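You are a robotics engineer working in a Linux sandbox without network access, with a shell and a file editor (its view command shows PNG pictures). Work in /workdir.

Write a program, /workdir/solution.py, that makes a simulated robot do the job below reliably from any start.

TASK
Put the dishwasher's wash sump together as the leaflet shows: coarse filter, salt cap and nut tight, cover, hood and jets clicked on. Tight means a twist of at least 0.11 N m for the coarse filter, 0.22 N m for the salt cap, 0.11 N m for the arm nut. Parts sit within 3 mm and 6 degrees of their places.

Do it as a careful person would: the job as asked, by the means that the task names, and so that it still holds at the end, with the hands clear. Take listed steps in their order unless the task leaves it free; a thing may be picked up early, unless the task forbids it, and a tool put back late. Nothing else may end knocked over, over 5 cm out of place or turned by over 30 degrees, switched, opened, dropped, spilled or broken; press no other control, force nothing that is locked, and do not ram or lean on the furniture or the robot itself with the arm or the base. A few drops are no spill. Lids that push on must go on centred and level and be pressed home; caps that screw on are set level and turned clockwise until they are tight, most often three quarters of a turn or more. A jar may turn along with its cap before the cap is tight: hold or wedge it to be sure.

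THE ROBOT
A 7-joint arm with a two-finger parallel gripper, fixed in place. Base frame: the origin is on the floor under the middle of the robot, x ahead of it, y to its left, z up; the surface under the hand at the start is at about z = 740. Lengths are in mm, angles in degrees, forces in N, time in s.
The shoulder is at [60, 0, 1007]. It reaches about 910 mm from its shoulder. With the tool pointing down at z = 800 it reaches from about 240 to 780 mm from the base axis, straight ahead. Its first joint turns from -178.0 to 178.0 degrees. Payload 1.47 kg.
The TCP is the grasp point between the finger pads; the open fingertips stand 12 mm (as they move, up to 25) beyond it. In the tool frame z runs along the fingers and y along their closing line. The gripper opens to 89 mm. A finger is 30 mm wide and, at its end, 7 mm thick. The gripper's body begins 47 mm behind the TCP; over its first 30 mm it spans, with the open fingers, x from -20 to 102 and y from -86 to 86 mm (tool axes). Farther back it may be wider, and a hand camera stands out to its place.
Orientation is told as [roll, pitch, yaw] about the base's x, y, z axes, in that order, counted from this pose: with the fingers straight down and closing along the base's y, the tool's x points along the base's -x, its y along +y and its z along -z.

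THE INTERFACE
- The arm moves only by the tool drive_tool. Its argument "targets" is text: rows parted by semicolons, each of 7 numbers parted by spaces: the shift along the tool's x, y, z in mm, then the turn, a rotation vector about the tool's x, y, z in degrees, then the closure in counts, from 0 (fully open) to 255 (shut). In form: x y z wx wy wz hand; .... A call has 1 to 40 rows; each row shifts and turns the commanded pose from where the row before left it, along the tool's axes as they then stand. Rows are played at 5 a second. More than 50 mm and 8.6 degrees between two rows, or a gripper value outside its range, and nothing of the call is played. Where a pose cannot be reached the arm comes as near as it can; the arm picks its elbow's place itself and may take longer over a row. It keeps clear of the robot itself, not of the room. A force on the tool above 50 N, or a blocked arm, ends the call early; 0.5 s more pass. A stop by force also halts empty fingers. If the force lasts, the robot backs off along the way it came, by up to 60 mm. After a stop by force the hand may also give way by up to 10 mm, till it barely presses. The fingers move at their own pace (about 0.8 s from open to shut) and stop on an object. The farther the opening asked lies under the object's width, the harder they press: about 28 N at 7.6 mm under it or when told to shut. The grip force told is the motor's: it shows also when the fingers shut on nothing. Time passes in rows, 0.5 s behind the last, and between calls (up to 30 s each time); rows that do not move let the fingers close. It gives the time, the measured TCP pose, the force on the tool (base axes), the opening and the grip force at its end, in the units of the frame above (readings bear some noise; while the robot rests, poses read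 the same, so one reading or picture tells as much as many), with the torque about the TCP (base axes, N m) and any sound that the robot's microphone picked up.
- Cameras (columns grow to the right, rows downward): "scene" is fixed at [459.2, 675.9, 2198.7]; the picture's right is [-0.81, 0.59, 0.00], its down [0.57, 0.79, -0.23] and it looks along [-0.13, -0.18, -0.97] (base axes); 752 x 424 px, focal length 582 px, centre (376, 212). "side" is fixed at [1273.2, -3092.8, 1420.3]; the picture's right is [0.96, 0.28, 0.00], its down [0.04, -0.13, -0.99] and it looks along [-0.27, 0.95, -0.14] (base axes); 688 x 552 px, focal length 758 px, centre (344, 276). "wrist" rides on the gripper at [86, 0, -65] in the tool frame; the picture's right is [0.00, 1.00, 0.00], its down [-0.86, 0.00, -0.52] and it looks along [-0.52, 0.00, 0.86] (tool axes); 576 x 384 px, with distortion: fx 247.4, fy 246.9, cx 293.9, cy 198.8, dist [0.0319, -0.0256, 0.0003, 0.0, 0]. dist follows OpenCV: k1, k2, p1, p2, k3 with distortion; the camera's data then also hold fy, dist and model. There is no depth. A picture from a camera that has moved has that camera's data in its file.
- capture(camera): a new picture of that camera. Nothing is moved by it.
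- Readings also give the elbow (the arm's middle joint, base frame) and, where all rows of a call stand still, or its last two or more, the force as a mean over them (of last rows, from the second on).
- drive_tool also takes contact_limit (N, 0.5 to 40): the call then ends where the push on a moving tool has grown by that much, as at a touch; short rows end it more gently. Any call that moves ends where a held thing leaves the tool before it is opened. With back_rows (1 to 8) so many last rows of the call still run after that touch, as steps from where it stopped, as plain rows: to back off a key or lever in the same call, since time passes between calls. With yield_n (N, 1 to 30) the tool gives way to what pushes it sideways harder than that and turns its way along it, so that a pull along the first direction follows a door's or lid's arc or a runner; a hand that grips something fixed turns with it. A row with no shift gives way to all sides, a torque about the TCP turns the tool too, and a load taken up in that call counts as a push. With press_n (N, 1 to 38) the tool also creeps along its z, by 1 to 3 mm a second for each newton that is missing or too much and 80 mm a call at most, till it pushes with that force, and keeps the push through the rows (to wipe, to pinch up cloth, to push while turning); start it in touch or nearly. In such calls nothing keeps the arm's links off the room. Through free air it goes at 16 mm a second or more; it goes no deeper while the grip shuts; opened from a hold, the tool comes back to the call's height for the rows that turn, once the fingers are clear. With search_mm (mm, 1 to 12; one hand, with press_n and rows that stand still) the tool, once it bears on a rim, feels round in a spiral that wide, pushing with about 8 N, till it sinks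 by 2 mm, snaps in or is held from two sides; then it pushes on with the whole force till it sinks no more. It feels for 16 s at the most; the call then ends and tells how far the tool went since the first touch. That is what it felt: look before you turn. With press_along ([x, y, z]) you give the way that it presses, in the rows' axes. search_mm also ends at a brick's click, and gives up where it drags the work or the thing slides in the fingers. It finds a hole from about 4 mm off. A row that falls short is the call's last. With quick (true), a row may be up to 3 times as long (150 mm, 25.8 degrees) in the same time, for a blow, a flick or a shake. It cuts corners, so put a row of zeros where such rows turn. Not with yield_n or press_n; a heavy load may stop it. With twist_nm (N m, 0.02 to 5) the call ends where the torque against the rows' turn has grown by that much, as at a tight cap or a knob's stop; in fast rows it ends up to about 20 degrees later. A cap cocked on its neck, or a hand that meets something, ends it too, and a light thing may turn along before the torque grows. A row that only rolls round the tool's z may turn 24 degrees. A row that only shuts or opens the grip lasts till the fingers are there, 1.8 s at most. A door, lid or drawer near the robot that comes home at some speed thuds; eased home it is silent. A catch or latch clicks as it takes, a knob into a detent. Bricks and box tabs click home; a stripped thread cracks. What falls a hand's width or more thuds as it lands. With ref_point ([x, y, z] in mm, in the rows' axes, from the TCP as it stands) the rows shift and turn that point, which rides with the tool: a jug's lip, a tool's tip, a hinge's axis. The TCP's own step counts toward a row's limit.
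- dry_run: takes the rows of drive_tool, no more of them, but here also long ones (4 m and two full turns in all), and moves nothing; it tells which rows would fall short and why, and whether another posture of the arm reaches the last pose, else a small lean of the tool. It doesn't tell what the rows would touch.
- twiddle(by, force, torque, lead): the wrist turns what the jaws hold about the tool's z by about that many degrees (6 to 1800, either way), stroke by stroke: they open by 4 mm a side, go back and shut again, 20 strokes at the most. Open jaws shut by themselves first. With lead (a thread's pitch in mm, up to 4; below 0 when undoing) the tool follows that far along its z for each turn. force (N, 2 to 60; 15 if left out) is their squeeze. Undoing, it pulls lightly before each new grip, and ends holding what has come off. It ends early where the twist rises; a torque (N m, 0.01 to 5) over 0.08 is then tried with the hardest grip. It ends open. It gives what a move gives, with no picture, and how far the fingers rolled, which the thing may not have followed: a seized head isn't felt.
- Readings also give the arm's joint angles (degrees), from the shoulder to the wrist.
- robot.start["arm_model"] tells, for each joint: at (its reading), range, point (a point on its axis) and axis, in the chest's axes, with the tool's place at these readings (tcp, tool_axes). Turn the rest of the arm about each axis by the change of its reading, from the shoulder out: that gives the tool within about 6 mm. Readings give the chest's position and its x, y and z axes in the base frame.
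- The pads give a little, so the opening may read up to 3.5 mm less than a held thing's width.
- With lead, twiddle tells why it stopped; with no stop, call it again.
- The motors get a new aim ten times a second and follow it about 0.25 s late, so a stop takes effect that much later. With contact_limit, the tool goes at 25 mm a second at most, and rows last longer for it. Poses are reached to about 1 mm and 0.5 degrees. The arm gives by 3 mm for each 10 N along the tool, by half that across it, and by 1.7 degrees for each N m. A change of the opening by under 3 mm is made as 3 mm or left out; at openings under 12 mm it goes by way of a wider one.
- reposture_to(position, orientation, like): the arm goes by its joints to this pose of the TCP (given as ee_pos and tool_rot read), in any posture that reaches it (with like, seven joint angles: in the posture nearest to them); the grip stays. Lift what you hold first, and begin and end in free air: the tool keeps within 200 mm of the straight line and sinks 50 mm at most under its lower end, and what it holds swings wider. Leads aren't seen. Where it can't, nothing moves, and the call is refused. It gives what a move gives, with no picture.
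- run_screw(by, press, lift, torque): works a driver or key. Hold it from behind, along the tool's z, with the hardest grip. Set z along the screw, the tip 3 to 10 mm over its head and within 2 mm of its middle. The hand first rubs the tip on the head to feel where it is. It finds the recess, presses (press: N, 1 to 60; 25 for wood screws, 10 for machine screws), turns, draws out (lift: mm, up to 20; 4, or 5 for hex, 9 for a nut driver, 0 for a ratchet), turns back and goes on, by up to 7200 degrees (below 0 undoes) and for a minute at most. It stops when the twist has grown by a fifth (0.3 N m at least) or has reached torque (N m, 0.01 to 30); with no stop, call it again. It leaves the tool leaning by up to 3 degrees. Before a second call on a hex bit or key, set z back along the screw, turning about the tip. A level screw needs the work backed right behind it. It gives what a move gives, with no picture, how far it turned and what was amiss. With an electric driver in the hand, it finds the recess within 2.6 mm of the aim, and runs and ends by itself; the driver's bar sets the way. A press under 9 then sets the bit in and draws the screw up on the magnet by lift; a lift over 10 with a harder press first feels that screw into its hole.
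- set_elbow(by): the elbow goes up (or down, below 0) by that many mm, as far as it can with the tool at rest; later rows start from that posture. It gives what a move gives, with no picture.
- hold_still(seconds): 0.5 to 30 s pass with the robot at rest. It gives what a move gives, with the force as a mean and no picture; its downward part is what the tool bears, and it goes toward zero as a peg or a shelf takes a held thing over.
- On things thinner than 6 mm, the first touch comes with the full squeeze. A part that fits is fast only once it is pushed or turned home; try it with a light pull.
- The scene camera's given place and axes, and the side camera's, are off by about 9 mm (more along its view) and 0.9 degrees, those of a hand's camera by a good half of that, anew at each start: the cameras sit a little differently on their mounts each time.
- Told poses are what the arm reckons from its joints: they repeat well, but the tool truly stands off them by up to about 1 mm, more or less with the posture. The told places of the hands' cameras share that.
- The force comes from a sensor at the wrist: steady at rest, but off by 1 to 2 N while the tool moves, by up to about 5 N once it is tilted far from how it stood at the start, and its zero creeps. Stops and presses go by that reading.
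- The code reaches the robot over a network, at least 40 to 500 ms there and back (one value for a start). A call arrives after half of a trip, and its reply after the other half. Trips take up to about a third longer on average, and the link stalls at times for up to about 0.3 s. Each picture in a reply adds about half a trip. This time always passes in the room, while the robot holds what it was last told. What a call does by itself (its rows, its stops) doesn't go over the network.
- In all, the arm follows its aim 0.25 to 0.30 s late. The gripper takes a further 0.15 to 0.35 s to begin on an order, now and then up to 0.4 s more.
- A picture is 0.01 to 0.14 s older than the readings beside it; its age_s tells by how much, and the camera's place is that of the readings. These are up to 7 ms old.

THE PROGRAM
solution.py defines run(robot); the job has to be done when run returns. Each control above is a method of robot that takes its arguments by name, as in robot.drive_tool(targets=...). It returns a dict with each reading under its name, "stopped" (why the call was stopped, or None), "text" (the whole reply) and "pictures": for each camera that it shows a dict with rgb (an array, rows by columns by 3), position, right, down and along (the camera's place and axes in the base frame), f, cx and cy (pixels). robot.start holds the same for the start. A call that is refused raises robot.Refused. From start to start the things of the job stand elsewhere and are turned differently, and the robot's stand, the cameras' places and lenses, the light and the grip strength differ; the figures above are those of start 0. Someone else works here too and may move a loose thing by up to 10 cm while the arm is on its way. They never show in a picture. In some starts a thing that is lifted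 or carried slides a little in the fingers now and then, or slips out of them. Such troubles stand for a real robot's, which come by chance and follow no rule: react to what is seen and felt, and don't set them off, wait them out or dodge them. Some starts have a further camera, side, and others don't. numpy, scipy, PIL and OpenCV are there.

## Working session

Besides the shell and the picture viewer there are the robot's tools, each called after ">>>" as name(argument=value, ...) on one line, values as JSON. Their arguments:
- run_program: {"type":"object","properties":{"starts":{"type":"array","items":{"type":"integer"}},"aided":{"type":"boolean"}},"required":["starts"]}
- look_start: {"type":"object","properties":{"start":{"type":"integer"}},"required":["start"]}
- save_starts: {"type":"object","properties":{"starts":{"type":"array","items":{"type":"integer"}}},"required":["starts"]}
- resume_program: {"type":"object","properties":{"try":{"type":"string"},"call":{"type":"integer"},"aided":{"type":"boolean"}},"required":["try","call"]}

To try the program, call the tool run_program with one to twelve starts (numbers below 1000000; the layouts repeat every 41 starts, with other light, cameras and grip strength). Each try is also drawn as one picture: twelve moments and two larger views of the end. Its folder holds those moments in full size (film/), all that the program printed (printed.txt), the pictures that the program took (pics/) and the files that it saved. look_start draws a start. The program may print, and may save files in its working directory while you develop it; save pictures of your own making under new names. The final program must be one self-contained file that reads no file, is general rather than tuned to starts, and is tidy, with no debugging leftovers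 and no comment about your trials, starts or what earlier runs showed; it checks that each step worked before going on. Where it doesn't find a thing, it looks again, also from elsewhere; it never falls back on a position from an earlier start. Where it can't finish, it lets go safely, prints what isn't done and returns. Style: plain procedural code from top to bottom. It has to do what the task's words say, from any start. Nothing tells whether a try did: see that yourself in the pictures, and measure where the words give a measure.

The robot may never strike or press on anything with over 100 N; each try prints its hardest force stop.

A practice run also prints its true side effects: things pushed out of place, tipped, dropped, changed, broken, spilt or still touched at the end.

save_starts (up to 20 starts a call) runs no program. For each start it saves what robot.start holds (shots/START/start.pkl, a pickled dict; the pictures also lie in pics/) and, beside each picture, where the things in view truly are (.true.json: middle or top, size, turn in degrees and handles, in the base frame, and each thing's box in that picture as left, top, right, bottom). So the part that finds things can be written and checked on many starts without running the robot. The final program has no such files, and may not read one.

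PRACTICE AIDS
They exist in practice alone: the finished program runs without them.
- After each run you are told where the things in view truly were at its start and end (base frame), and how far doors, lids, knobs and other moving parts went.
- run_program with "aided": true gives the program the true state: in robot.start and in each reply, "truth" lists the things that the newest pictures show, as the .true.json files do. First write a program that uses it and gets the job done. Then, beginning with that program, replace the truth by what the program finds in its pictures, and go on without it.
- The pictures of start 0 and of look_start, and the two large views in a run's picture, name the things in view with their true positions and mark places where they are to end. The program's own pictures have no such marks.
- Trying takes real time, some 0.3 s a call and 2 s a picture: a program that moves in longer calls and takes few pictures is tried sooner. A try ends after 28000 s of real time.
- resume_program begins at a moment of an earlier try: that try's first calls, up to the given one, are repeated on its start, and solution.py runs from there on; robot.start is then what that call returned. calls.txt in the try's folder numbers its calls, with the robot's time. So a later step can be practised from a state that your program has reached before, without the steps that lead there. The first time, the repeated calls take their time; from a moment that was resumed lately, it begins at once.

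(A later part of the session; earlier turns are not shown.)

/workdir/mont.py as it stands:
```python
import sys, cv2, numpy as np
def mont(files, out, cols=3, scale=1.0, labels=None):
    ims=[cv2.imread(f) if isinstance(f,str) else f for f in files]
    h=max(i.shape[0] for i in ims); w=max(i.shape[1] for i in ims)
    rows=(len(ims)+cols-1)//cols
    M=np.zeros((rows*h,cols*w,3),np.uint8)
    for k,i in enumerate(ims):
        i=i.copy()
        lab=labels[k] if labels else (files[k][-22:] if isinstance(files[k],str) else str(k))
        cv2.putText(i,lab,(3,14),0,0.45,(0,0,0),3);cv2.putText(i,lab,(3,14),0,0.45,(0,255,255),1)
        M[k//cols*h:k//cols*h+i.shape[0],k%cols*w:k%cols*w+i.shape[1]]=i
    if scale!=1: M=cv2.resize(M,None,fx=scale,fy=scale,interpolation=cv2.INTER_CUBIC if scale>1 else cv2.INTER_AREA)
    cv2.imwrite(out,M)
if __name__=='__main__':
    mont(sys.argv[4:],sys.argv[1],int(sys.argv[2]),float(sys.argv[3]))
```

>>> run_program(starts=[3], aided=true)

```text
start 3: the program ran to its end; ended at 115 s after 90 calls; force stops 0; side effects: none; picture: runs/005_start3/film.png
truly, at the start (base frame, mm): fine filter middle [505.0, 311.0, 763.0], turned -55.0 degrees; filter plate middle [326.0, 304.0, 749.0], turned -65.0 degrees; pump impeller middle [432.0, 370.0, 757.0], turned -79.0 degrees; pump seal middle [590.0, -213.0, 751.0], turned -95.0 degrees; check valve middle [270.0, -271.0, 756.0], turned -31.0 degrees; salt seal middle [506.0, -206.0, 751.0], turned -95.0 degrees; bearing ring middle [431.0, -200.0, 751.0], turned -95.0 degrees; spray arm middle [286.0, 47.0, 752.0], turned -88.0 degrees; coarse filter middle [565.0, 226.0, 764.0], turned -146.0 degrees; pump cover middle [624.0, 340.0, 753.0], turned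 133.0 degrees; valve hood middle [370.0, -147.0, 754.0], turned -148.0 degrees; salt cap middle [573.0, -87.0, 750.0], turned -105.0 degrees; arm nut middle [449.0, -271.0, 749.0], turned 22.0 degrees; spray jet middle [338.0, 9.0, 748.0], turned 106.0 degrees; spray jet middle [265.0, -150.0, 748.0], turned -167.0 degrees; spray jet middle [403.0, -89.0, 748.0], turned -168.0 degrees
truly, at the end (base frame, mm): fine filter middle [505.0, 311.0, 763.0], turned -55.0 degrees; filter plate middle [326.0, 304.0, 749.0], turned -65.0 degrees; salt seal middle [506.0, -206.0, 751.0], turned -95.0 degrees; spray arm middle [286.0, 47.0, 752.0], turned -88.0 degrees; coarse filter middle [565.0, 226.0, 764.0], turned -146.0 degrees; pump cover middle [624.0, 340.0, 753.0], turned 133.0 degrees; valve hood middle [370.0, -147.0, 754.0], turned -148.0 degrees; salt cap middle [573.0, -87.0, 750.0], turned -105.0 degrees; spray jet middle [338.0, 9.0, 748.0], turned 106.0 degrees; spray jet middle [265.0, -150.0, 748.0], turned -167.0 degrees; spray jet middle [403.0, -89.0, 748.0], turned -168.0 degrees; ring rest middle [511.0, -206.0, 744.0], turned -95.0 degrees; prong tip middle [348.0, -318.0, 749.0], turned -90.0 degrees; plate hoop middle [408.0, -370.0, 798.0], turned 0.0 degrees; plate hoop middle [442.0, -370.0, 798.0], turned 0.0 degrees
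0.0, 0.1, 0.0] T [-0.01, 0.0, 0.0] w 88.7 0.0 stop: None {"joints allow a turn about the tool's z of": [310.0, -80.0]}
pump impeller t=52.2 [439.4, 371.6, 820.2] [-0.1, 0.1, 10.6] F [-0.4, 0.4, 0.4] T [-0.06, -0.06, 0.01] w 88.7 0.1 stop: None {"joints allow a turn about the tool's z of": [290.0, -70.0]}
fine filter t=57.1 [513.2, 311.1, 826.2] [-0.1, -0.1, 1.7] F [-0.2, -0.2, -0.1] T [0.02, -0.03, 0.01] w 88.7 0.1 stop: None {"joints allow a turn about the tool's z of": [300.0, -70.0]}
pump cover t=62.1 [632.6, 339.4, 817.0] [0.2, -0.1, -1.3] F [-0.1, 0.2, 0.1] T [-0.02, -0.01, 0.0] w 88.7 0.0 stop: None {"joints allow a turn about the tool's z of": [290.0, -50.0]}
coarse filter t=66.8 [573.4, 224.5, 827.4] [0.0, 0.2, -8.6] F [-0.4, 0.1, 0.1] T [0.0, -0.06, 0.0] w 88.7 0.1 stop: None {"joints allow a turn about the tool's z of": [310.0, -60.0]}
salt cap t=73.6 [580.0, -91.9, 813.3] [-0.1, 0.0, -38.3] F [-0.2, 0.4, 0.2] T [-0.05, -0.01, 0.0] w 88.7 0.1 stop: None {"joints allow a turn about the tool's z of": [320.0, -60.0]}
pump seal t=79.5 [595.3, -219.7, 814.2] [0.1, 0.1, -49.9] F [0.0, 0.4, 0.0] T [-0.06, 0.0, 0.0] w 88.7 0.1 stop: None {"joints allow a turn about the tool's z of": [320.0, -60.0]}
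salt seal t=84.2 [510.7, -212.6, 814.2] [0.0, 0.1, -52.1] F [0.0, 0.5, 0.0] T [-0.08, 0.0, 0.0] w 88.7 0.0 stop: None {"joints allow a turn about the tool's z of": [320.0, -60.0]}
bearing ring t=89.0 [435.6, -207.3, 813.8] [-0.2, 0.0, -55.1] F [-0.3, -0.1, 0.1] T [0.02, -0.05, 0.0] w 88.7 0.1 stop: None {"joints allow a turn about the tool's z of": [320.0, -70.0]}
arm nut t=93.8 [453.0, -277.6, 812.1] [-0.2, 0.1, -61.2] F [-0.1, 0.3, 0.0] T [-0.05, -0.01, 0.0] w 88.7 0.1 stop: None {"joints allow a turn about the tool's z of": [320.0, -60.0]}
valve hood t=99.0 [375.0, -153.2, 816.7] [0.1, 0.3, -51.8] F [-0.1, 0.5, 0.2] T [-0.07, -0.02, 0.0] w 88.7 0.0 stop: None {"joints allow a turn about the tool's z of": [320.0, -70.0]}
check valve t=104.2 [272.9, -278.2, 818.6] [0.0, -0.2, -75.1] F [-0.1, 0.2, -0.1] T [-0.03, -0.02, 0.01] w 88.7 0.2 stop: None {"joints allow a turn about the tool's z of": [280.0, -70.0]}
spray jet t=110.0 [344.4, 5.2, 811.1] [0.1, 0.1, -28.6] F [0.0, 0.0, -0.2] T [0.0, 0.01, 0.0] w 88.7 0.1 stop: None {"joints allow a turn about the tool's z of": [320.0, -80.0]}
spray arm t=114.8 [293.3, 44.1, 815.3] [0.0, 0.2, -20.9] F [-0.1, 0.3, 0.2] T [-0.04, 0.0, 0.0] w 88.7 0.1 stop: None {"joints allow a turn about the tool's z of": [340.0, -80.0]}
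```

```bash
cd /workdir; head -c 6000 runs/005_start3/printed.txt; python3 - <<'EOF'
import pickle,cv2,numpy as np
from mont import mont
L=pickle.load(open('runs/005_start3/log.pkl','rb'))
ims=[cv2.resize(p['rgb'][::-1,::-1,::-1][40:360,100:480],None,fx=2.4,fy=2.4,interpolation=cv2.INTER_CUBIC) for p in L[:16]]
mont([ims[i] for i in (1,3,5,7)],'v/a.png',2)
mont([ims[i] for i in (9,11,13,15)],'v/b.png',2)
ims=[cv2.resize(p['rgb'][::-1,::-1,::-1][95:275,190:370],None,fx=2.5,fy=2.5,interpolation=cv2.INTER_CUBIC) for p in L[16:]]
mont(ims,'v/c.png',4)
EOF
```

```text
[429.  65. 929.] t=1.9 [429.0, 64.5, 929.1] [-0.2, 0.0, -20.0] F [-0.5, 0.1, 0.1] T [-0.01, -0.07, 0.01] w 88.7 0.0 stop: None {"joints allow a turn about the tool's z of": [320.0, -70.0]}
[67.4, -26.6, -53.1, 138.5, -24.4, 60.7, -130.0]
[405.  74. 902.] t=3.5 [404.6, 73.9, 902.0] [0.3, -14.9, -20.2] F [-0.4, 0.1, 0.2] T [-0.01, -0.04, 0.01] w 88.7 0.0 stop: None {"joints allow a turn about the tool's z of": [330.0, -80.0]}
[56.3, -33.4, -40.3, 154.9, -42.6, 47.5, -112.5]
[448.  88. 929.] t=6.0 [449.0, 88.6, 929.4] [-0.2, -0.1, -60.0] F [-0.3, 0.2, -0.1] T [-0.03, -0.04, 0.0] w 88.7 0.1 stop: None {"joints allow a turn about the tool's z of": [280.0, -110.0]}
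[61.3, -15.7, -46.0, 134.6, -13.6, 57.4, -96.2]
[435. 110. 902.] t=7.7 [434.8, 110.1, 901.6] [0.2, -14.8, -60.1] F [-0.3, 0.0, 0.0] T [0.0, -0.04, 0.01] w 88.7 0.1 stop: None {"joints allow a turn about the tool's z of": [260.0, -120.0]}
[59.5, -13.7, -35.3, 140.8, -28.9, 52.5, -76.9]
[478.  93. 929.] t=10.1 [477.3, 91.9, 928.5] [0.2, -0.3, -99.8] F [-0.4, 0.1, -0.1] T [-0.03, -0.06, 0.0] w 88.7 0.0 stop: None {"joints allow a turn about the tool's z of": [240.0, -150.0]}
[54.7, -7.3, -41.0, 129.6, -6.3, 56.0, -62.7]
[482. 119. 902.] t=11.7 [482.0, 119.1, 902.4] [0.2, -14.9, -100.2] F [-0.4, -0.1, -0.2] T [0.01, -0.06, 0.01] w 88.7 0.1 stop: None {"joints allow a turn about the tool's z of": [280.0, -120.0]}
[57.5, 5.1, -36.5, 122.7, -11.1, 61.3, -52.9]
[503.  78. 929.] t=14.2 [503.6, 77.6, 929.2] [-0.3, -0.3, -139.9] F [-0.6, 0.1, -0.1] T [-0.01, -0.08, 0.0] w 88.7 0.1 stop: None {"joints allow a turn about the tool's z of": [200.0, -140.0]}
[50.8, -1.2, -40.7, 124.4, -0.8, 56.9, -29.5]
[460.  42. 920.] t=16.0 [459.6, 42.3, 920.4] [0.3, 20.1, -139.9] F [-0.1, 0.4, 0.0] T [-0.05, -0.01, -0.01] w 88.7 0.1 stop: None {"joints allow a turn about the tool's z of": [230.0, -180.0]}
[47.1, -27.7, -46.4, 150.5, -13.6, 33.6, -28.3]
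[513.  50. 929.] t=18.5 [513.8, 49.6, 928.7] [0.0, 0.0, 179.8] F [-0.3, 0.4, 0.0] T [-0.04, -0.04, 0.0] w 88.7 0.0 stop: None {"joints allow a turn about the tool's z of": [160.0, -180.0]}
[46.6, -0.1, -40.4, 123.6, 0.0, 56.5, 6.4]
[457.  50. 920.] t=20.4 [456.6, 50.6, 919.8] [-0.1, 19.9, -179.8] F [-0.1, 0.1, -0.2] T [-0.01, -0.01, 0.0] w 88.7 0.0 stop: None {"joints allow a turn about the tool's z of": [210.0, -230.0]}
[38.9, -25.2, -32.2, 152.7, -29.7, 32.1, 29.8]
[503.  22. 929.] t=22.8 [504.1, 22.1, 929.1] [-0.1, 0.1, 139.8] F [-0.6, 0.2, -0.1] T [-0.03, -0.08, 0.0] w 88.7 0.0 stop: None {"joints allow a turn about the tool's z of": [130.0, -220.0]}
[39.6, -3.0, -36.3, 126.2, -2.1, 56.0, 44.7]
[460.  58. 920.] t=24.7 [459.3, 57.6, 919.9] [0.1, 19.7, 140.1] F [-0.3, 0.0, -0.1] T [0.01, -0.03, 0.01] w 88.7 0.1 stop: None {"joints allow a turn about the tool's z of": [100.0, -270.0]}
[37.2, -17.4, -22.0, 145.2, -33.3, 44.4, 78.2]
[478.   7. 929.] t=27.1 [478.0, 7.5, 929.2] [0.1, 0.2, 100.3] F [-0.2, 0.1, 0.0] T [-0.01, -0.02, 0.0] w 88.7 0.1 stop: None {"joints allow a turn about the tool's z of": [90.0, -300.0]}
[32.9, -8.4, -30.8, 131.3, -5.4, 56.1, 85.1]
[482. -19. 902.] t=28.7 [481.6, -19.1, 902.2] [-0.2, -15.0, 99.7] F [-0.3, 0.5, 0.0] T [-0.07, -0.05, -0.01] w 88.7 0.1 stop: None {"joints allow a turn about the tool's z of": [110.0, -230.0]}
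[30.2, -1.2, -39.3, 129.2, 16.0, 57.5, 62.0]
[448.  12. 929.] t=31.2 [448.7, 12.4, 929.5] [0.0, -0.2, 60.1] F [-0.3, 0.2, -0.1] T [-0.02, -0.06, 0.01] w 88.7 0.0 stop: None {"joints allow a turn about the tool's z of": [50.0, -340.0]}
[30.2, -14.6, -27.1, 137.0, -7.8, 56.2, 128.1]
[435. -10. 902.] t=32.8 [434.9, -9.8, 901.9] [-0.2, -14.9, 60.3] F [-0.2, 0.4, 0.1] T [-0.06, -0.02, -0.01] w 88.7 0.1 stop: None {"joints allow a turn about the tool's z of": [70.0, -340.0]}
[29.2, -21.3, -36.7, 148.4, 1.5, 42.8, 112.5]
filter plate t=47.2 [333.9, 305.2, 811.8] [-0.1, 0.1, 12.9] F [0.0, 0.1, 0.0] T [-0.01, 0.0, 0.0] w 88.7 0.0 stop: None {"joints allow a turn about the tool's z of": [310.0, -80.0]}
pump impeller t=52.2 [439.4, 371.6, 820.2] [-0.1, 0.1, 10.6] F [-0.4, 0.4, 0.4] T [-0.06, -0.06, 0.01] w 88.7 0.1 stop: None {"joints allow a turn about the tool's z of": [290.0, -70.0]}
fine filter t=57.1 [513.2, 311.1, 826.2] [-0.1, -0.1, 1.7] F [-0.2, -0.2, -0.1] T [0.02, -0.03, 0.01] w 88.7 0.1 stop: None {"joints allow a turn about the tool's z of": [300.0, -70.0]}
pump cover t=62.1 [632.6, 339.4, 817.0] [0.2, -0.1, -1.3] F [-0.1, 0.2, 0.1] T [-0.02, -0.01, 0.0] w 88.7 0.0 stop: None {"joints allow a turn about the tool's z of": [290.0, -50.0]}
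coarse filter t=66.8 [573.4, 224.5, 827.4] [0.0, 0.2, -8.6] F [-0.4, 0.1, 0.1] T [0.0, -0.06, 0.0] w 88.7 0.1 stop: None {"joints allow a turn about the tool's z of": [310.0, -60.0]}
salt cap t=73.6 [580.0, -91.9, 813.3] [-0.1, 0.0, -38.3] F [-0.2, 0.4, 0.2] T [-0.05, -0.01, 0.0] w 88.7 0.1 stop: None {"joints allow a turn about the tool's z of": [320.0, -60.0]}
pump seal t=79.5 [595.3, -219.7, 814.2] [0.1, 0.1, -49.9] F [0.0, 0.4, 0.0] T [-0.06, 0.0, 0.0] w 88.7 0.1 stop: None {"joints allow a turn about the tool's z of": [320.0, -60.0]}
salt seal t=84.2 [510.7, -212.6, 814.2] [0.0, 0.1, -52.1] F [0.0, 0.5, 0.0] T [-0.08, 0.0, 0.0] w 88.7 0.0 stop: None {"joints allow a turn about the tool's z of": [320.0, -60.0]}
bearing ring t=89.0 [435.6, -207.3, 813.8] [-0.2, 0.0, -55.1] F [-0.3, -0.1, 0.1] T [0.02, -0.05, 0.0] w 88.7 0.1 stop: None {"joints allow a turn about the tool's z of": [320.0, -70.0]}
arm nut t=93.8 [453.0, -277.6, 812.1] [-0.2, 0.1, -61.2] F [-0.1, 0.3, 0.0] T [-0.05, -0.01, 0.0] w 88.7 0.1 stop: None {"joints allow a turn about the tool's z of": [320.0, -60.0]}
valve hood t=99.0 [375.0, -153.2, 816.7] [0.1, 0.3, -51.8] F [-0.1, 0.5, 0.2] T [-0.07, -0.02, 0.0] w 88.7 0.0 stop: None {"joints allow a turn about the tool's z of": [320.0, -70.0]}
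check valve t=104.2 [272.9, -278.2, 818.6] [0.0, -0.2, -75.1] F [-0.1, 0.2, -0.1] T [-0.03, -0.02, 0.01] w 88.7 0.2 stop: None {"joints allow a turn about the tool's z of": [280.0,
```

View /workdir/v/a.png

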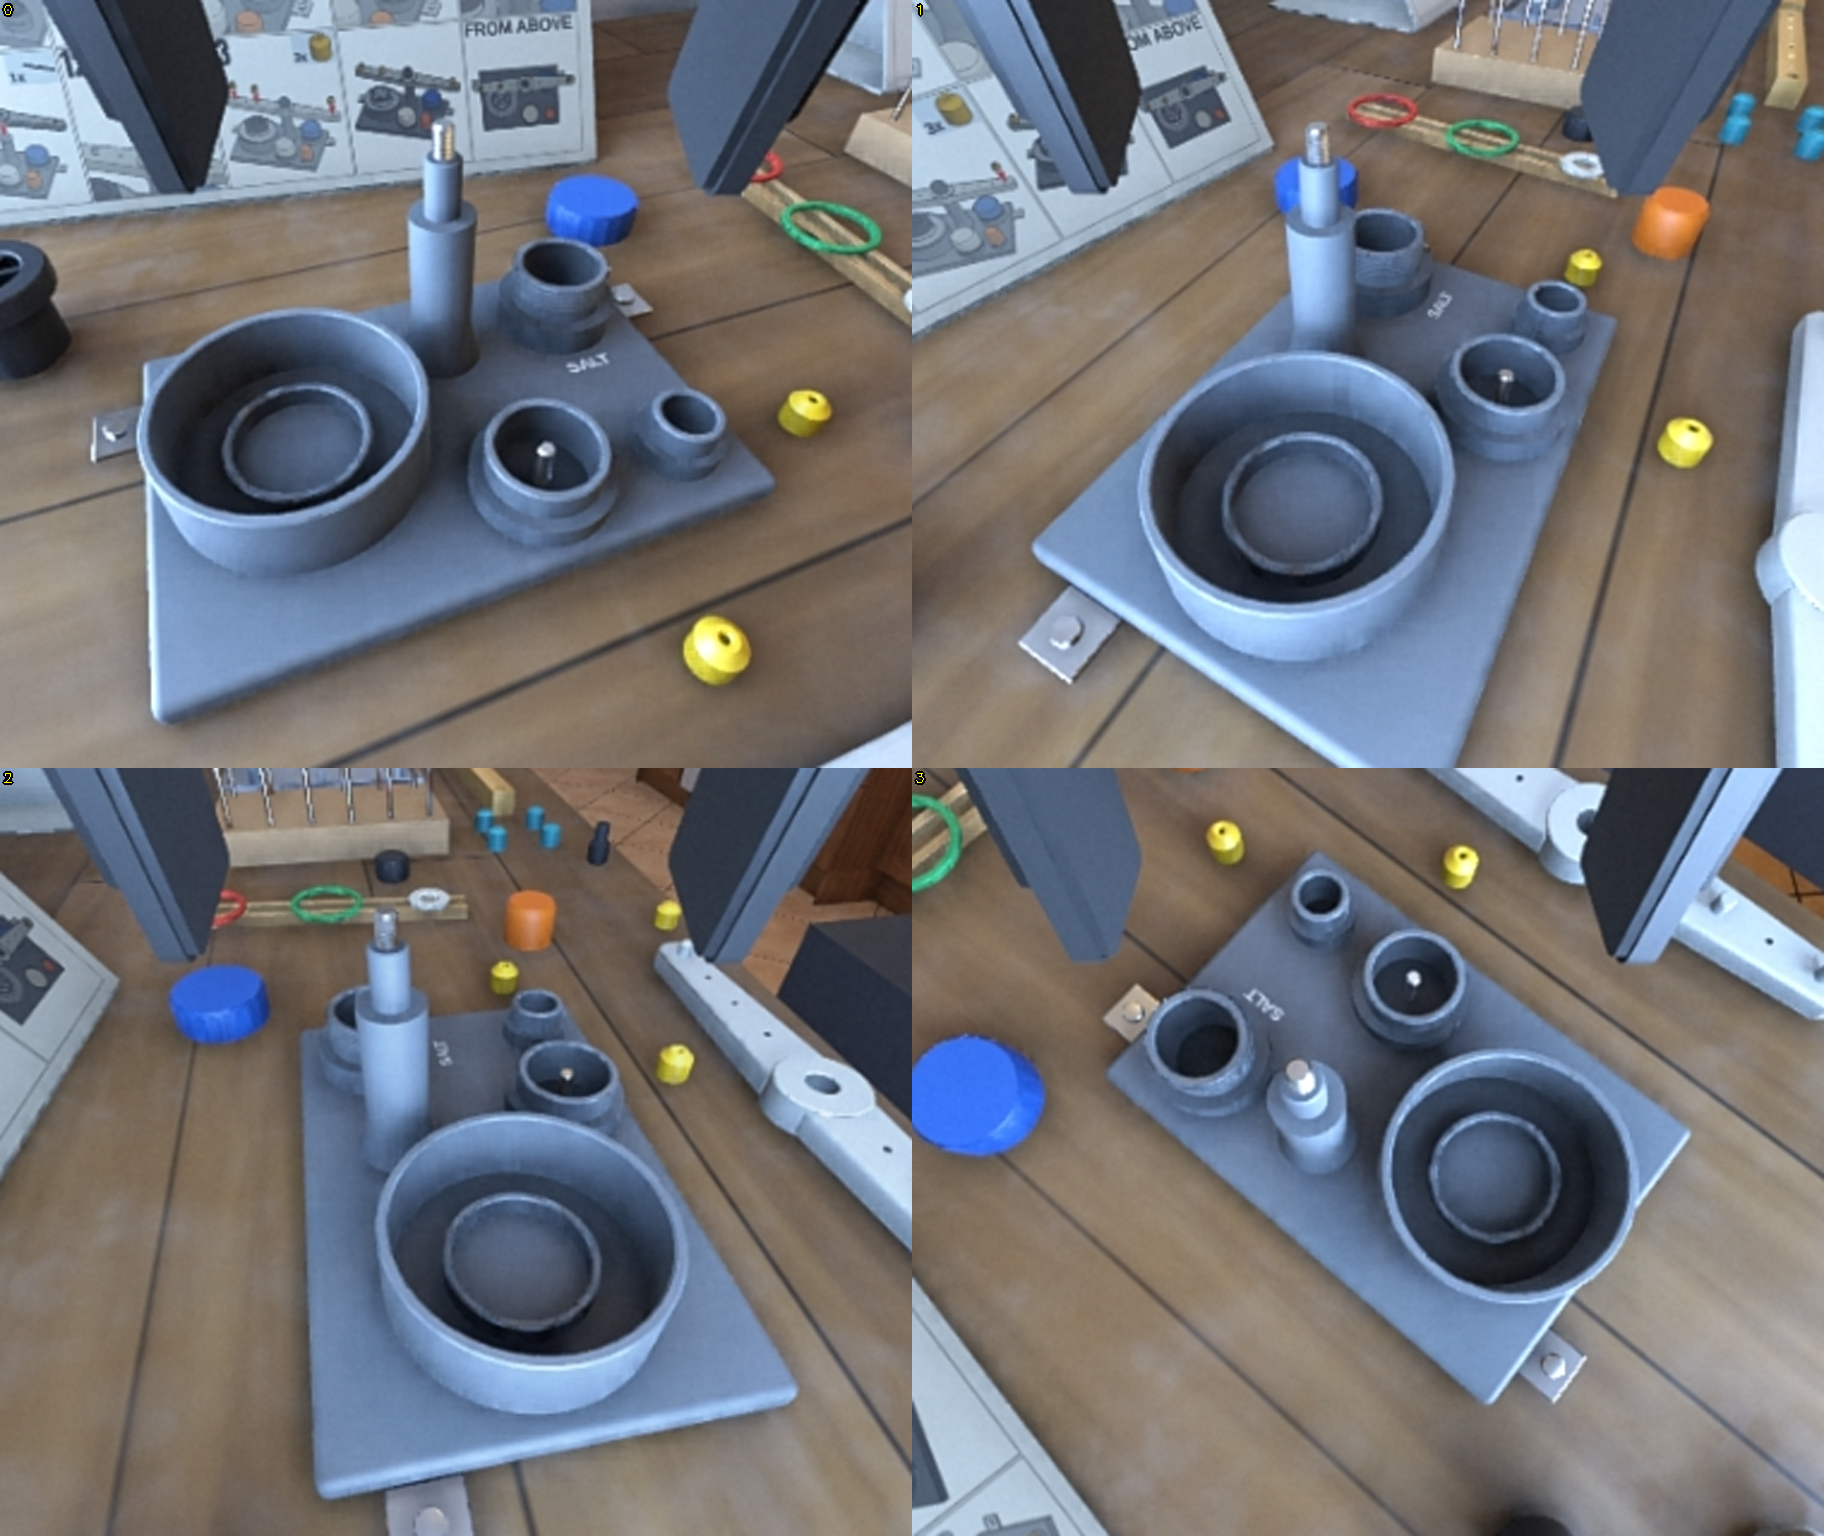

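View /workdir/v/c.png

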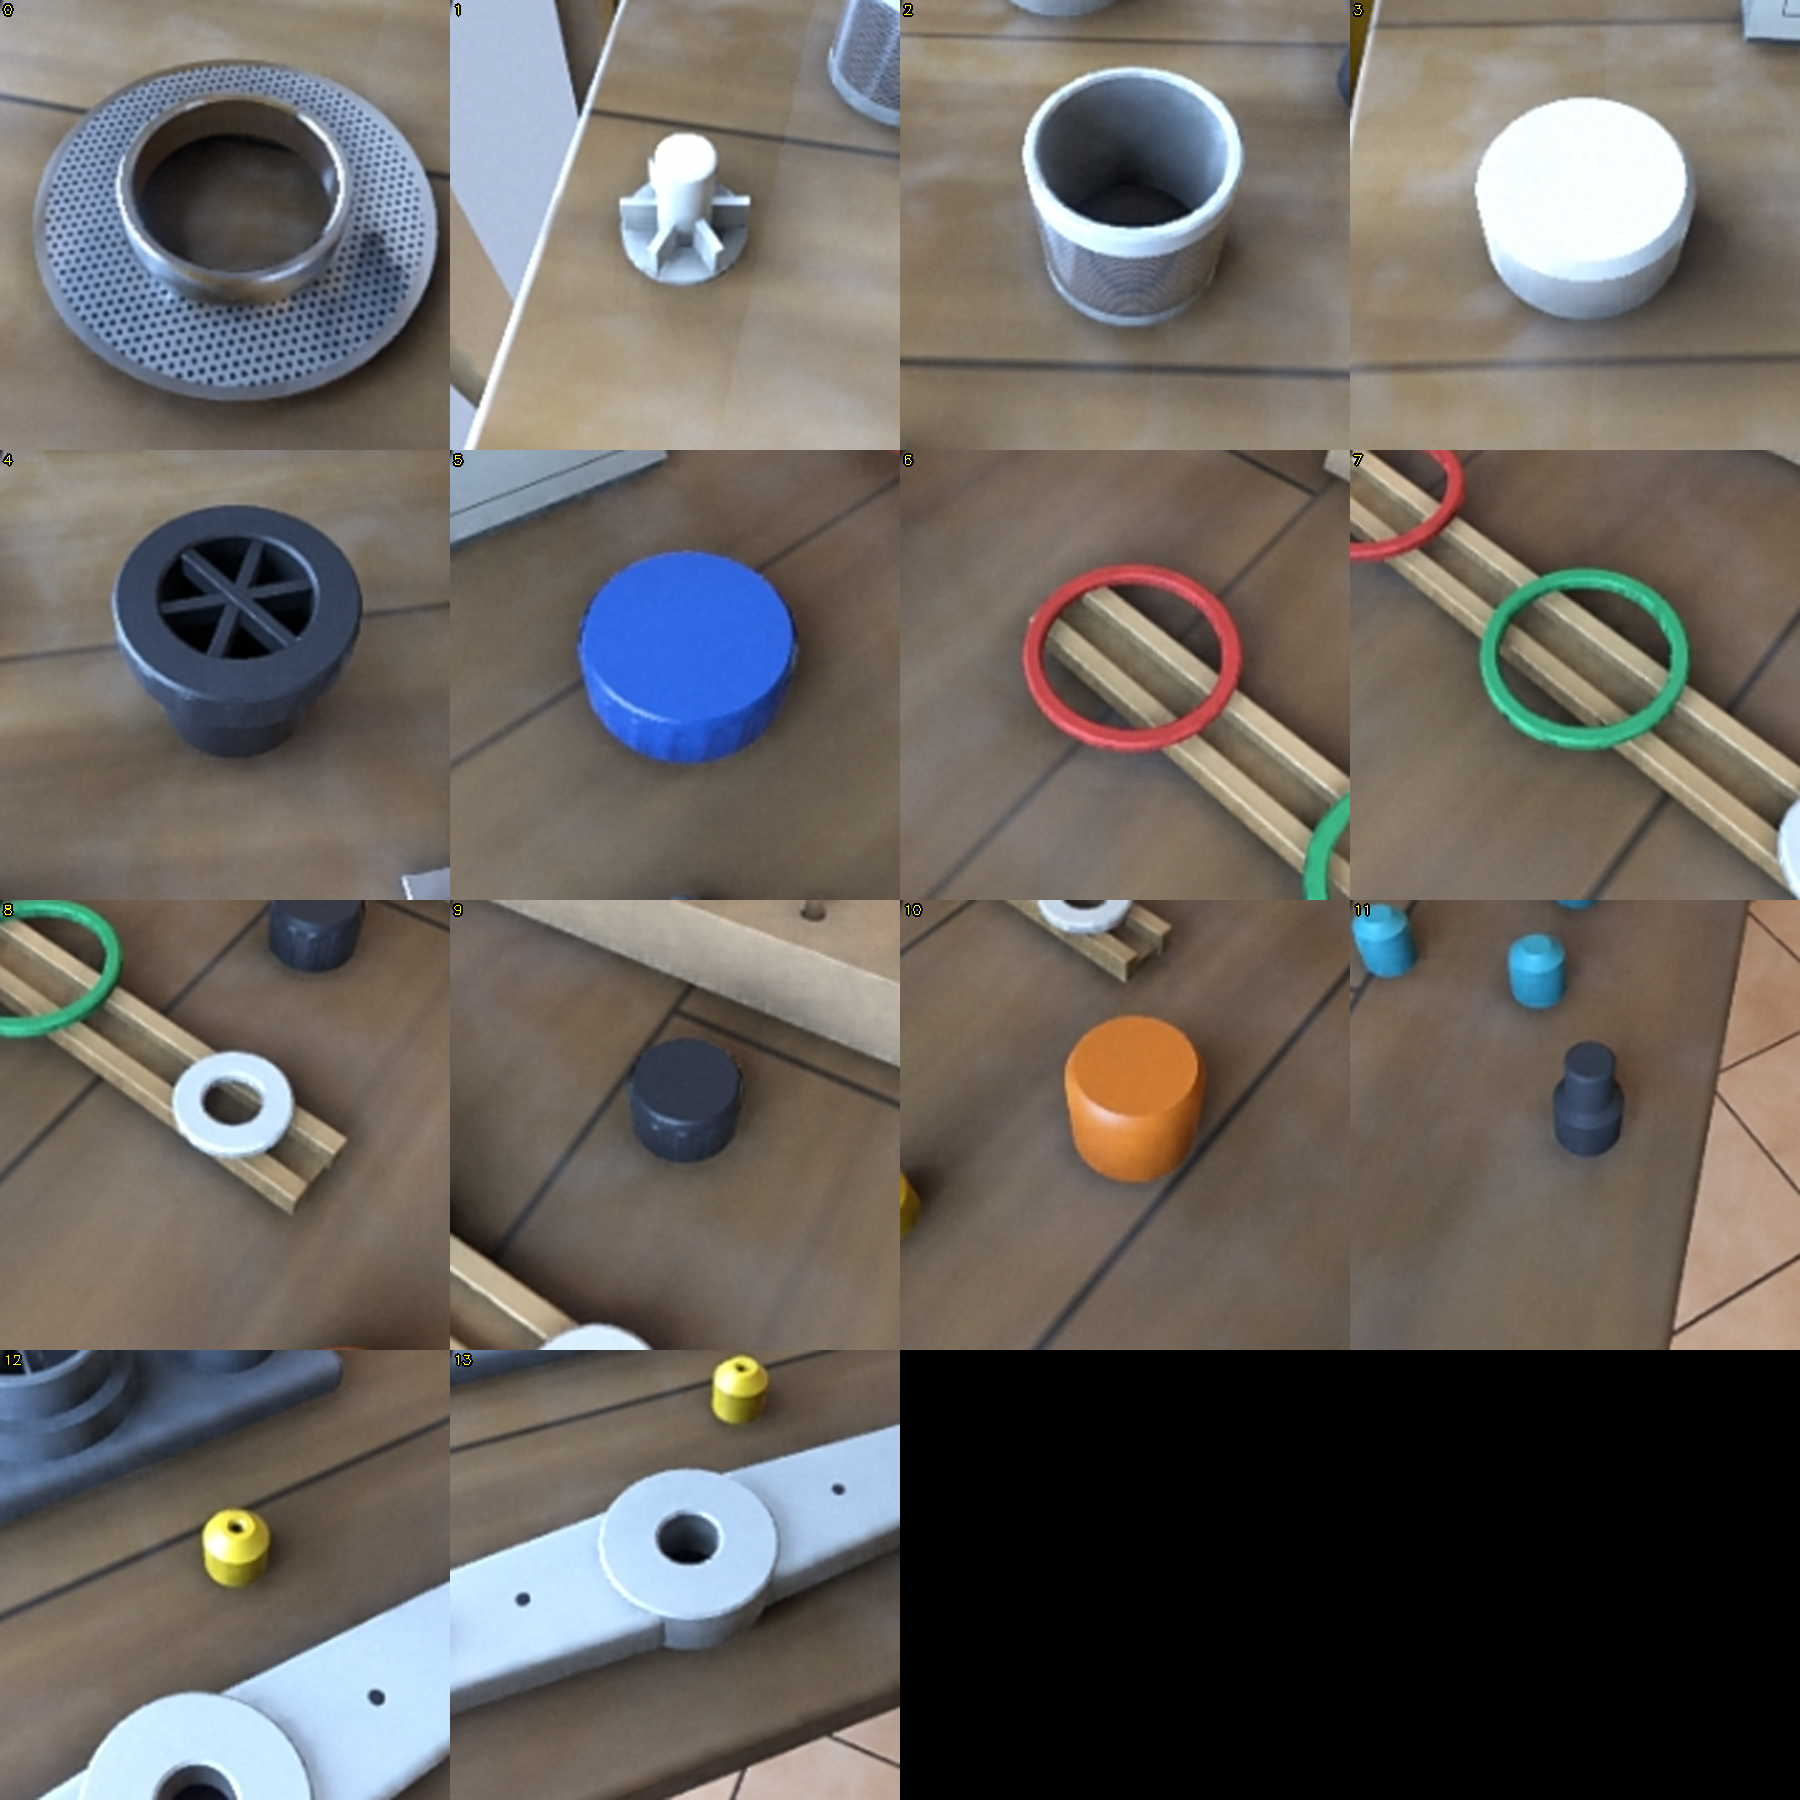

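```bash
cd /workdir; cat > geo.py <<'EOF'
import numpy as np, cv2, pickle
from scipy.spatial.transform import Rotation as Rot
from scipy.optimize import least_squares
def cam(p,c):
    Rc=np.array([p['right'],p['down'],p['along']],float)
    U,_,V=np.linalg.svd(Rc); Rc=U@V
    R=Rot.from_rotvec(c[:3],degrees=True).as_matrix()@Rc
    return R, np.array(p['position'],float)+Rc.T@c[3:6]
def proj(p,c,X):
    R,o=cam(p,c); x=(np.asarray(X,float)-o)@R.T
    u=x[...,0]/x[...,2]; v=x[...,1]/x[...,2]; r2=u*u+v*v
    k1,k2,p1,p2,k3=p['dist']; s=1; dx=dy=0
    if len(c)>6: s=1+c[6]/100; dx,dy=c[7:9]; k1=k1+c[9]/100; k2=k2+c[10]/100
    d=1+k1*r2+k2*r2*r2
    ud=u*d+2*p1*u*v; vd=v*d+p1*(r2+2*v*v)
    return np.stack([p['f']*s*ud+p['cx']+dx,p['fy']*s*vd+p['cy']+dy],-1)
def ray(p,c,uv):
    R,o=cam(p,c); uv=np.asarray(uv,float).reshape(-1,1,2)
    dist=np.array(p['dist'],float); s=1;dx=dy=0
    if len(c)>6: s=1+c[6]/100; dx,dy=c[7:9]; dist[0]+=c[9]/100; dist[1]+=c[10]/100
    K=np.array([[p['f']*s,0,p['cx']+dx],[0,p['fy']*s,p['cy']+dy],[0,0,1]])
    x=cv2.undistortPoints(uv,K,dist).reshape(-1,2)
    d=np.c_[x,np.ones(len(x))]@R
    return o,d/np.linalg.norm(d,axis=1,keepdims=True)
def tri(os_,ds):
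    A=np.zeros((3,3));b=np.zeros(3)
    for o,d in zip(os_,ds):
        P=np.eye(3)-np.outer(d,d);A+=P;b+=P@o
    return np.linalg.solve(A,b)
def rect(p,c,org,ex,ey,w,h,ppm):
    g=np.mgrid[0:int(h*ppm),0:int(w*ppm)]/ppm
    X=np.array(org,float)+g[1][...,None]*np.array(ex)+g[0][...,None]*np.array(ey)
    uv=proj(p,c,X).astype(np.float32)
    return cv2.remap(p['rgb'][...,::-1].copy(),uv[...,0],uv[...,1],cv2.INTER_CUBIC)
EOF
cat > ba.py <<'EOF'
from geo import *
import sys
def sift_ba(L,nfree=6):
    sift=cv2.SIFT_create(contrastThreshold=0.015); F=[]
    for p in L:
        g=cv2.resize(cv2.cvtColor(p['rgb'],cv2.COLOR_RGB2GRAY),None,fx=2,fy=2,interpolation=cv2.INTER_CUBIC)
        k,d=sift.detectAndCompute(g,None); F.append((np.array([q.pt for q in k])/2-0.25-0.125,d))
    M=[];c0=np.zeros(6)
    for i in range(len(L)):
        for j in range(i+1,len(L)):
            m=cv2.BFMatcher().knnMatch(F[i][1],F[j][1],2)
            m=[a for a,b in m if a.distance<0.65*b.distance]
            if len(m)<8: continue
            a=F[i][0][[x.queryIdx for x in m]];b=F[j][0][[x.trainIdx for x in m]]
            k=np.linalg.norm(a-b,axis=1)>3
            if k.sum()>5: M.append((i,j,a[k],b[k]))
    def res(c):
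        c=np.r_[c,np.zeros(11-len(c))]
        out=[]
        for i,j,a,b in M:
            o1,d1=ray(L[i],c,a);o2,d2=ray(L[j],c,b)
            t=(o2-o1);t/=np.linalg.norm(t)
            n1=np.cross(t,d1);n2=np.cross(t,d2)
            out.append(250*(n1*d2).sum(1)/np.sqrt((n1**2).sum(1)+(n2**2).sum(1)))
        return np.concatenate(out)
    c=np.zeros(nfree)
    for s in (5,1,0.3):
        r=least_squares(res,c,loss='cauchy',f_scale=s,diff_step=None,x_scale=1.0,jac='3-point');c=r.x
    print(len(r.fun),np.median(abs(r.fun)),c.round(2))
    return c
if __name__=='__main__':
    L=pickle.load(open(sys.argv[1],'rb'))
    sift_ba(L,6); sift_ba(L,7); sift_ba(L,11)
EOF
time python3 ba.py runs/005_start3/log.pkl
```

```text
Still running in the background as job /tmp/bash_jobs.1000/c50bf69803c7 (pid 1247).
```

```bash
cd /workdir; cat /tmp/bash_jobs.1000/c50bf69803c7/stdout; top -bn1 | head -15; kill -- -$(cat /tmp/bash_jobs.1000/c50bf69803c7/pid); nproc; python3 -c "import numba" ; python3 -c "import torch"; python3 -c "import matplotlib; print(matplotlib.__version__)"; python3 -c "import sklearn"; which gcc g++
```

```text
top - 19:10:54 up 24 min,  0 users,  load average: 1.17, 1.10, 0.64
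Tasks: 82 total, 2 running, 80 sleep, 0 d-sleep, 0 stopped, 0 zombie
%Cpu(s): 51.2 us,  2.3 sy,  0.0 ni, 44.2 id,  0.0 wa,  0.0 hi,  0.0 si,  2.3 st 
MiB Mem :   3984.7 total,   3563.5 free,    491.5 used,    105.8 buff/cache     
MiB Swap:      0.0 total,      0.0 free,      0.0 used.   3493.2 avail Mem 

  PID USER      PR  NI    VIRT    RES    SHR S  %CPU  %MEM     TIME+ COMMAND
 1251 agent     20   0  790196 310632  57216 R  98.2   7.6  11:43.81 python3.13
    1 root      10 -10   64932  12616   9988 S   0.0   0.3   0:06.02 process_a+
    2 root      20   0       0      0      0 S   0.0   0.0   0:00.00 kthreadd
    3 root      20   0       0      0      0 S   0.0   0.0   0:00.00 pool_work+
    4 root       0 -20       0      0      0 I   0.0   0.0   0:00.00 kworker/R+
    5 root       0 -20       0      0      0 I   0.0   0.0   0:00.00 kworker/R+
    6 root       0 -20       0      0      0 I   0.0   0.0   0:00.00 kworker/R+
    7 root       0 -20       0      0      0 I   0.0   0.0   0:00.00 kworker/R+
2Traceback (most recent call last):
  File "<string>", line 1, in <module>
    import numba
ModuleNotFoundError: No module named 'numba'
Traceback (most recent call last):
  File "<string>", line 1, in <module>
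    import torch
ModuleNotFoundError: No module named 'torch'
Traceback (most recent call last):
  File "<string>", line 1, in <module>
    import matplotlib; print(matplotlib.__version__)
    ^^^^^^^^^^^^^^^^^
ModuleNotFoundError: No module named 'matplotlib'
Traceback (most recent call last):
  File "<string>", line 1, in <module>
    import sklearn
ModuleNotFoundError: No module named 'sklearn'
which: no gcc in (/usr/local/sbin:/usr/local/bin:/usr/sbin:/usr/bin:/sbin:/bin)
which: no g++ in (/usr/local/sbin:/usr/local/bin:/usr/sbin:/usr/bin:/sbin:/bin)
```

```bash
cd /workdir; cat > m1.py <<'EOF'
from geo import *
L=pickle.load(open('runs/005_start3/log.pkl','rb'))
P={1:dict(stud=(443,127),sp=(443,160),sh=(442,215),bowl=(284,415),pump=(547,446),pin=(546,449),valve=(689,413),salt=(561,264),fl=(160,715),fr=(772,485),bl=(145,366)),
3:dict(stud=(1318,128),sp=(1319,163),sh=(1320,218),bowl=(1297,483),pump=(1512,375),pin=(1505,374),valve=(1558,300),salt=(1385,232),bl=(1034,545),fr=(1614,320)),
5:dict(stud=(385,912),sp=(388,950),sh=(392,1003),bowl=(532,1240),pump=(566,1070),pin=(566,1072),valve=(537,1003),bl=(318,1490),fl=(793,1387),br=(302,1030)),
7:dict(stud=(1299,1070),bowl=(1510,1176),pump=(1414,978),pin=(1413,977),valve=(1320,892),salt=(1199,1038),br=(1110,1073),bl=(1490,1398),fl=(1688,1133),fr=(1316,852))}
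def uv(q): return np.array([575-(100+((q[0]%912)+.5)/2.4-.5),383-(40+((q[1]%768)+.5)/2.4-.5)])
names=sorted({n for v in P.values() for n in v})
def pts(c):
    X={}
    for n in names:
        rs=[ray(L[i],c,uv(P[i][n])) for i in P if n in P[i]]
        X[n]=tri([r[0] for r in rs],[r[1][0] for r in rs])
    return X
def res(c):
    X=pts(c); return np.concatenate([proj(L[i],c,X[n])-uv(P[i][n]) for i in P for n in P[i] if n!='bowl']+[c[:3]/0.5*0.5,c[3:]/5*0.5])
r=least_squares(res,np.zeros(6),loss='soft_l1');c=r.x;print(c,np.std(r.fun),np.std(res(np.zeros(6))))
X=pts(c)
o=(X['fl']+X['fr']+X['bl']+X['br'])/4
ey=X['fl']-X['fr']+X['bl']-X['br'];a=np.arctan2(ey[1],ey[0])-np.pi/2
print(o,np.degrees(a))
R=Rot.from_euler('z',a).as_matrix()
for n in names: print(n,((X[n]-[o[0],o[1],740])@R).round(1))
EOF
python3 m1.py
```

```text
[-0.1181598   0.16548913  0.12527041  2.69367912 -4.49206305  0.43056599] 0.5401420688654086 1.0333584884119993
[453.67980788  60.65849424 750.75053265] 0.14312729314553146
bl [ 71.9 106.9  10.2]
bowl [-0.7 55.1 35.2]
br [  72.  -105.    13.7]
fl [-71.9 106.1   9.9]
fr [ -72.  -108.     9.1]
pin [-42.5 -27.2  31.4]
pump [-43.  -27.2  32.2]
salt [ 36.  -74.6  43. ]
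sh [ 32.9 -17.1  82.6]
sp [ 33.1 -17.4 103.4]
stud [ 32.8 -17.4 115.6]
valve [-47.  -83.   30.8]
```

```bash
cd /workdir; cat > rz.py <<'EOF'
from geo import *
def grads(p,s=0.6):
    if 'gx' not in p:
        g=np.sqrt(p['rgb'].astype(np.float32)+5); g=cv2.GaussianBlur(g,(0,0),s)
        p['gx']=cv2.Scharr(g,-1,1,0)/32;p['gy']=cv2.Scharr(g,-1,0,1)/32
    return p['gx'],p['gy']
def samp(im,uv):
    sh=uv.shape[:-1]; u=uv.reshape(-1,uv.shape[-2],2).astype(np.float32)
    o=cv2.remap(im,u[...,0],u[...,1],cv2.INTER_LINEAR); return o.reshape(sh+im.shape[2:])
def rzmap(L,c,ctr,rs,zs,side=None):
    th=np.linspace(0,2*np.pi,48,endpoint=False);M=np.zeros((len(zs),len(rs)))
    e=np.c_[np.cos(th),np.sin(th),0*th];t=np.c_[-np.sin(th),np.cos(th),0*th]
    for p in L:
        gx,gy=grads(p); o=cam(p,c)[1]
        for k,z in enumerate(zs):
            X=np.array([ctr[0],ctr[1],z])+rs[:,None,None]*e
            uv=proj(p,c,X);d=proj(p,c,X+0.1*t)-uv;d/=np.linalg.norm(d,axis=-1,keepdims=True)
            g=samp(gx,uv)*d[...,1:]-samp(gy,uv)*d[...,:1]
            ga=samp(gx,uv)*d[...,:1]+samp(gy,uv)*d[...,1:]
            s=np.maximum(0,np.linalg.norm(g,axis=-1)-1.5*np.linalg.norm(ga,axis=-1))
            M[k]+=np.sqrt(s).mean(1)
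    return M/len(L)
def draw(M,rs,zs,ppm=10,title=''):
    I=((M-M.min())/(M.max()-M.min()))**1.5
    I=cv2.resize((I[::-1]*255).astype(np.uint8),(int(len(rs)*(rs[1]-rs[0])*ppm),int(len(zs)*(zs[1]-zs[0])*ppm)),interpolation=cv2.INTER_CUBIC)
    I=cv2.applyColorMap(I,cv2.COLORMAP_INFERNO)
    from scipy.ndimage import maximum_filter
    pk=np.argwhere((M==maximum_filter(M,7))&(M>M.min()+0.35*(M.max()-M.min())))
    for k,j in pk:
        x=int((j+.5)*(rs[1]-rs[0])*ppm);y=int((len(zs)-k-.5)*(zs[1]-zs[0])*ppm)
        cv2.circle(I,(x,y),2,(0,255,0),-1);cv2.putText(I,'%.1f,%.1f'%(rs[j],zs[k]-740),(x+3,y),0,0.38,(255,255,255),1)
    cv2.putText(I,title,(2,30),0,0.5,(0,255,255),1)
    return I
EOF
cat > m2.py <<'EOF'
from rz import *
from mont import mont
L=pickle.load(open('runs/005_start3/log.pkl','rb'))[:16]
c=np.array([-0.118,0.165,0.125,2.69,-4.49,0.43])
o=np.array([453.68,60.66]);B=dict(bowl=((-.7,55.1),60,45),pump=((-42.8,-27.2),35,40),valve=((-47,-83),25,40),salt=((36,-74.6),35,50),tower=((33,-17.3),25,122))
ims=[]
for n,(d,R,H) in B.items():
    rs=np.arange(0.5,R,0.25);zs=740+np.arange(5 if n!='tower' else 70,H,0.5)
    ims.append(draw(rzmap(L,c,o+d,rs,zs),rs,zs,10,n))
mont(ims,'v/a.png',3)
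EOF
time python3 m2.py
```

```text
real	0m11.349s
user	0m11.305s
sys	0m0.165s
```

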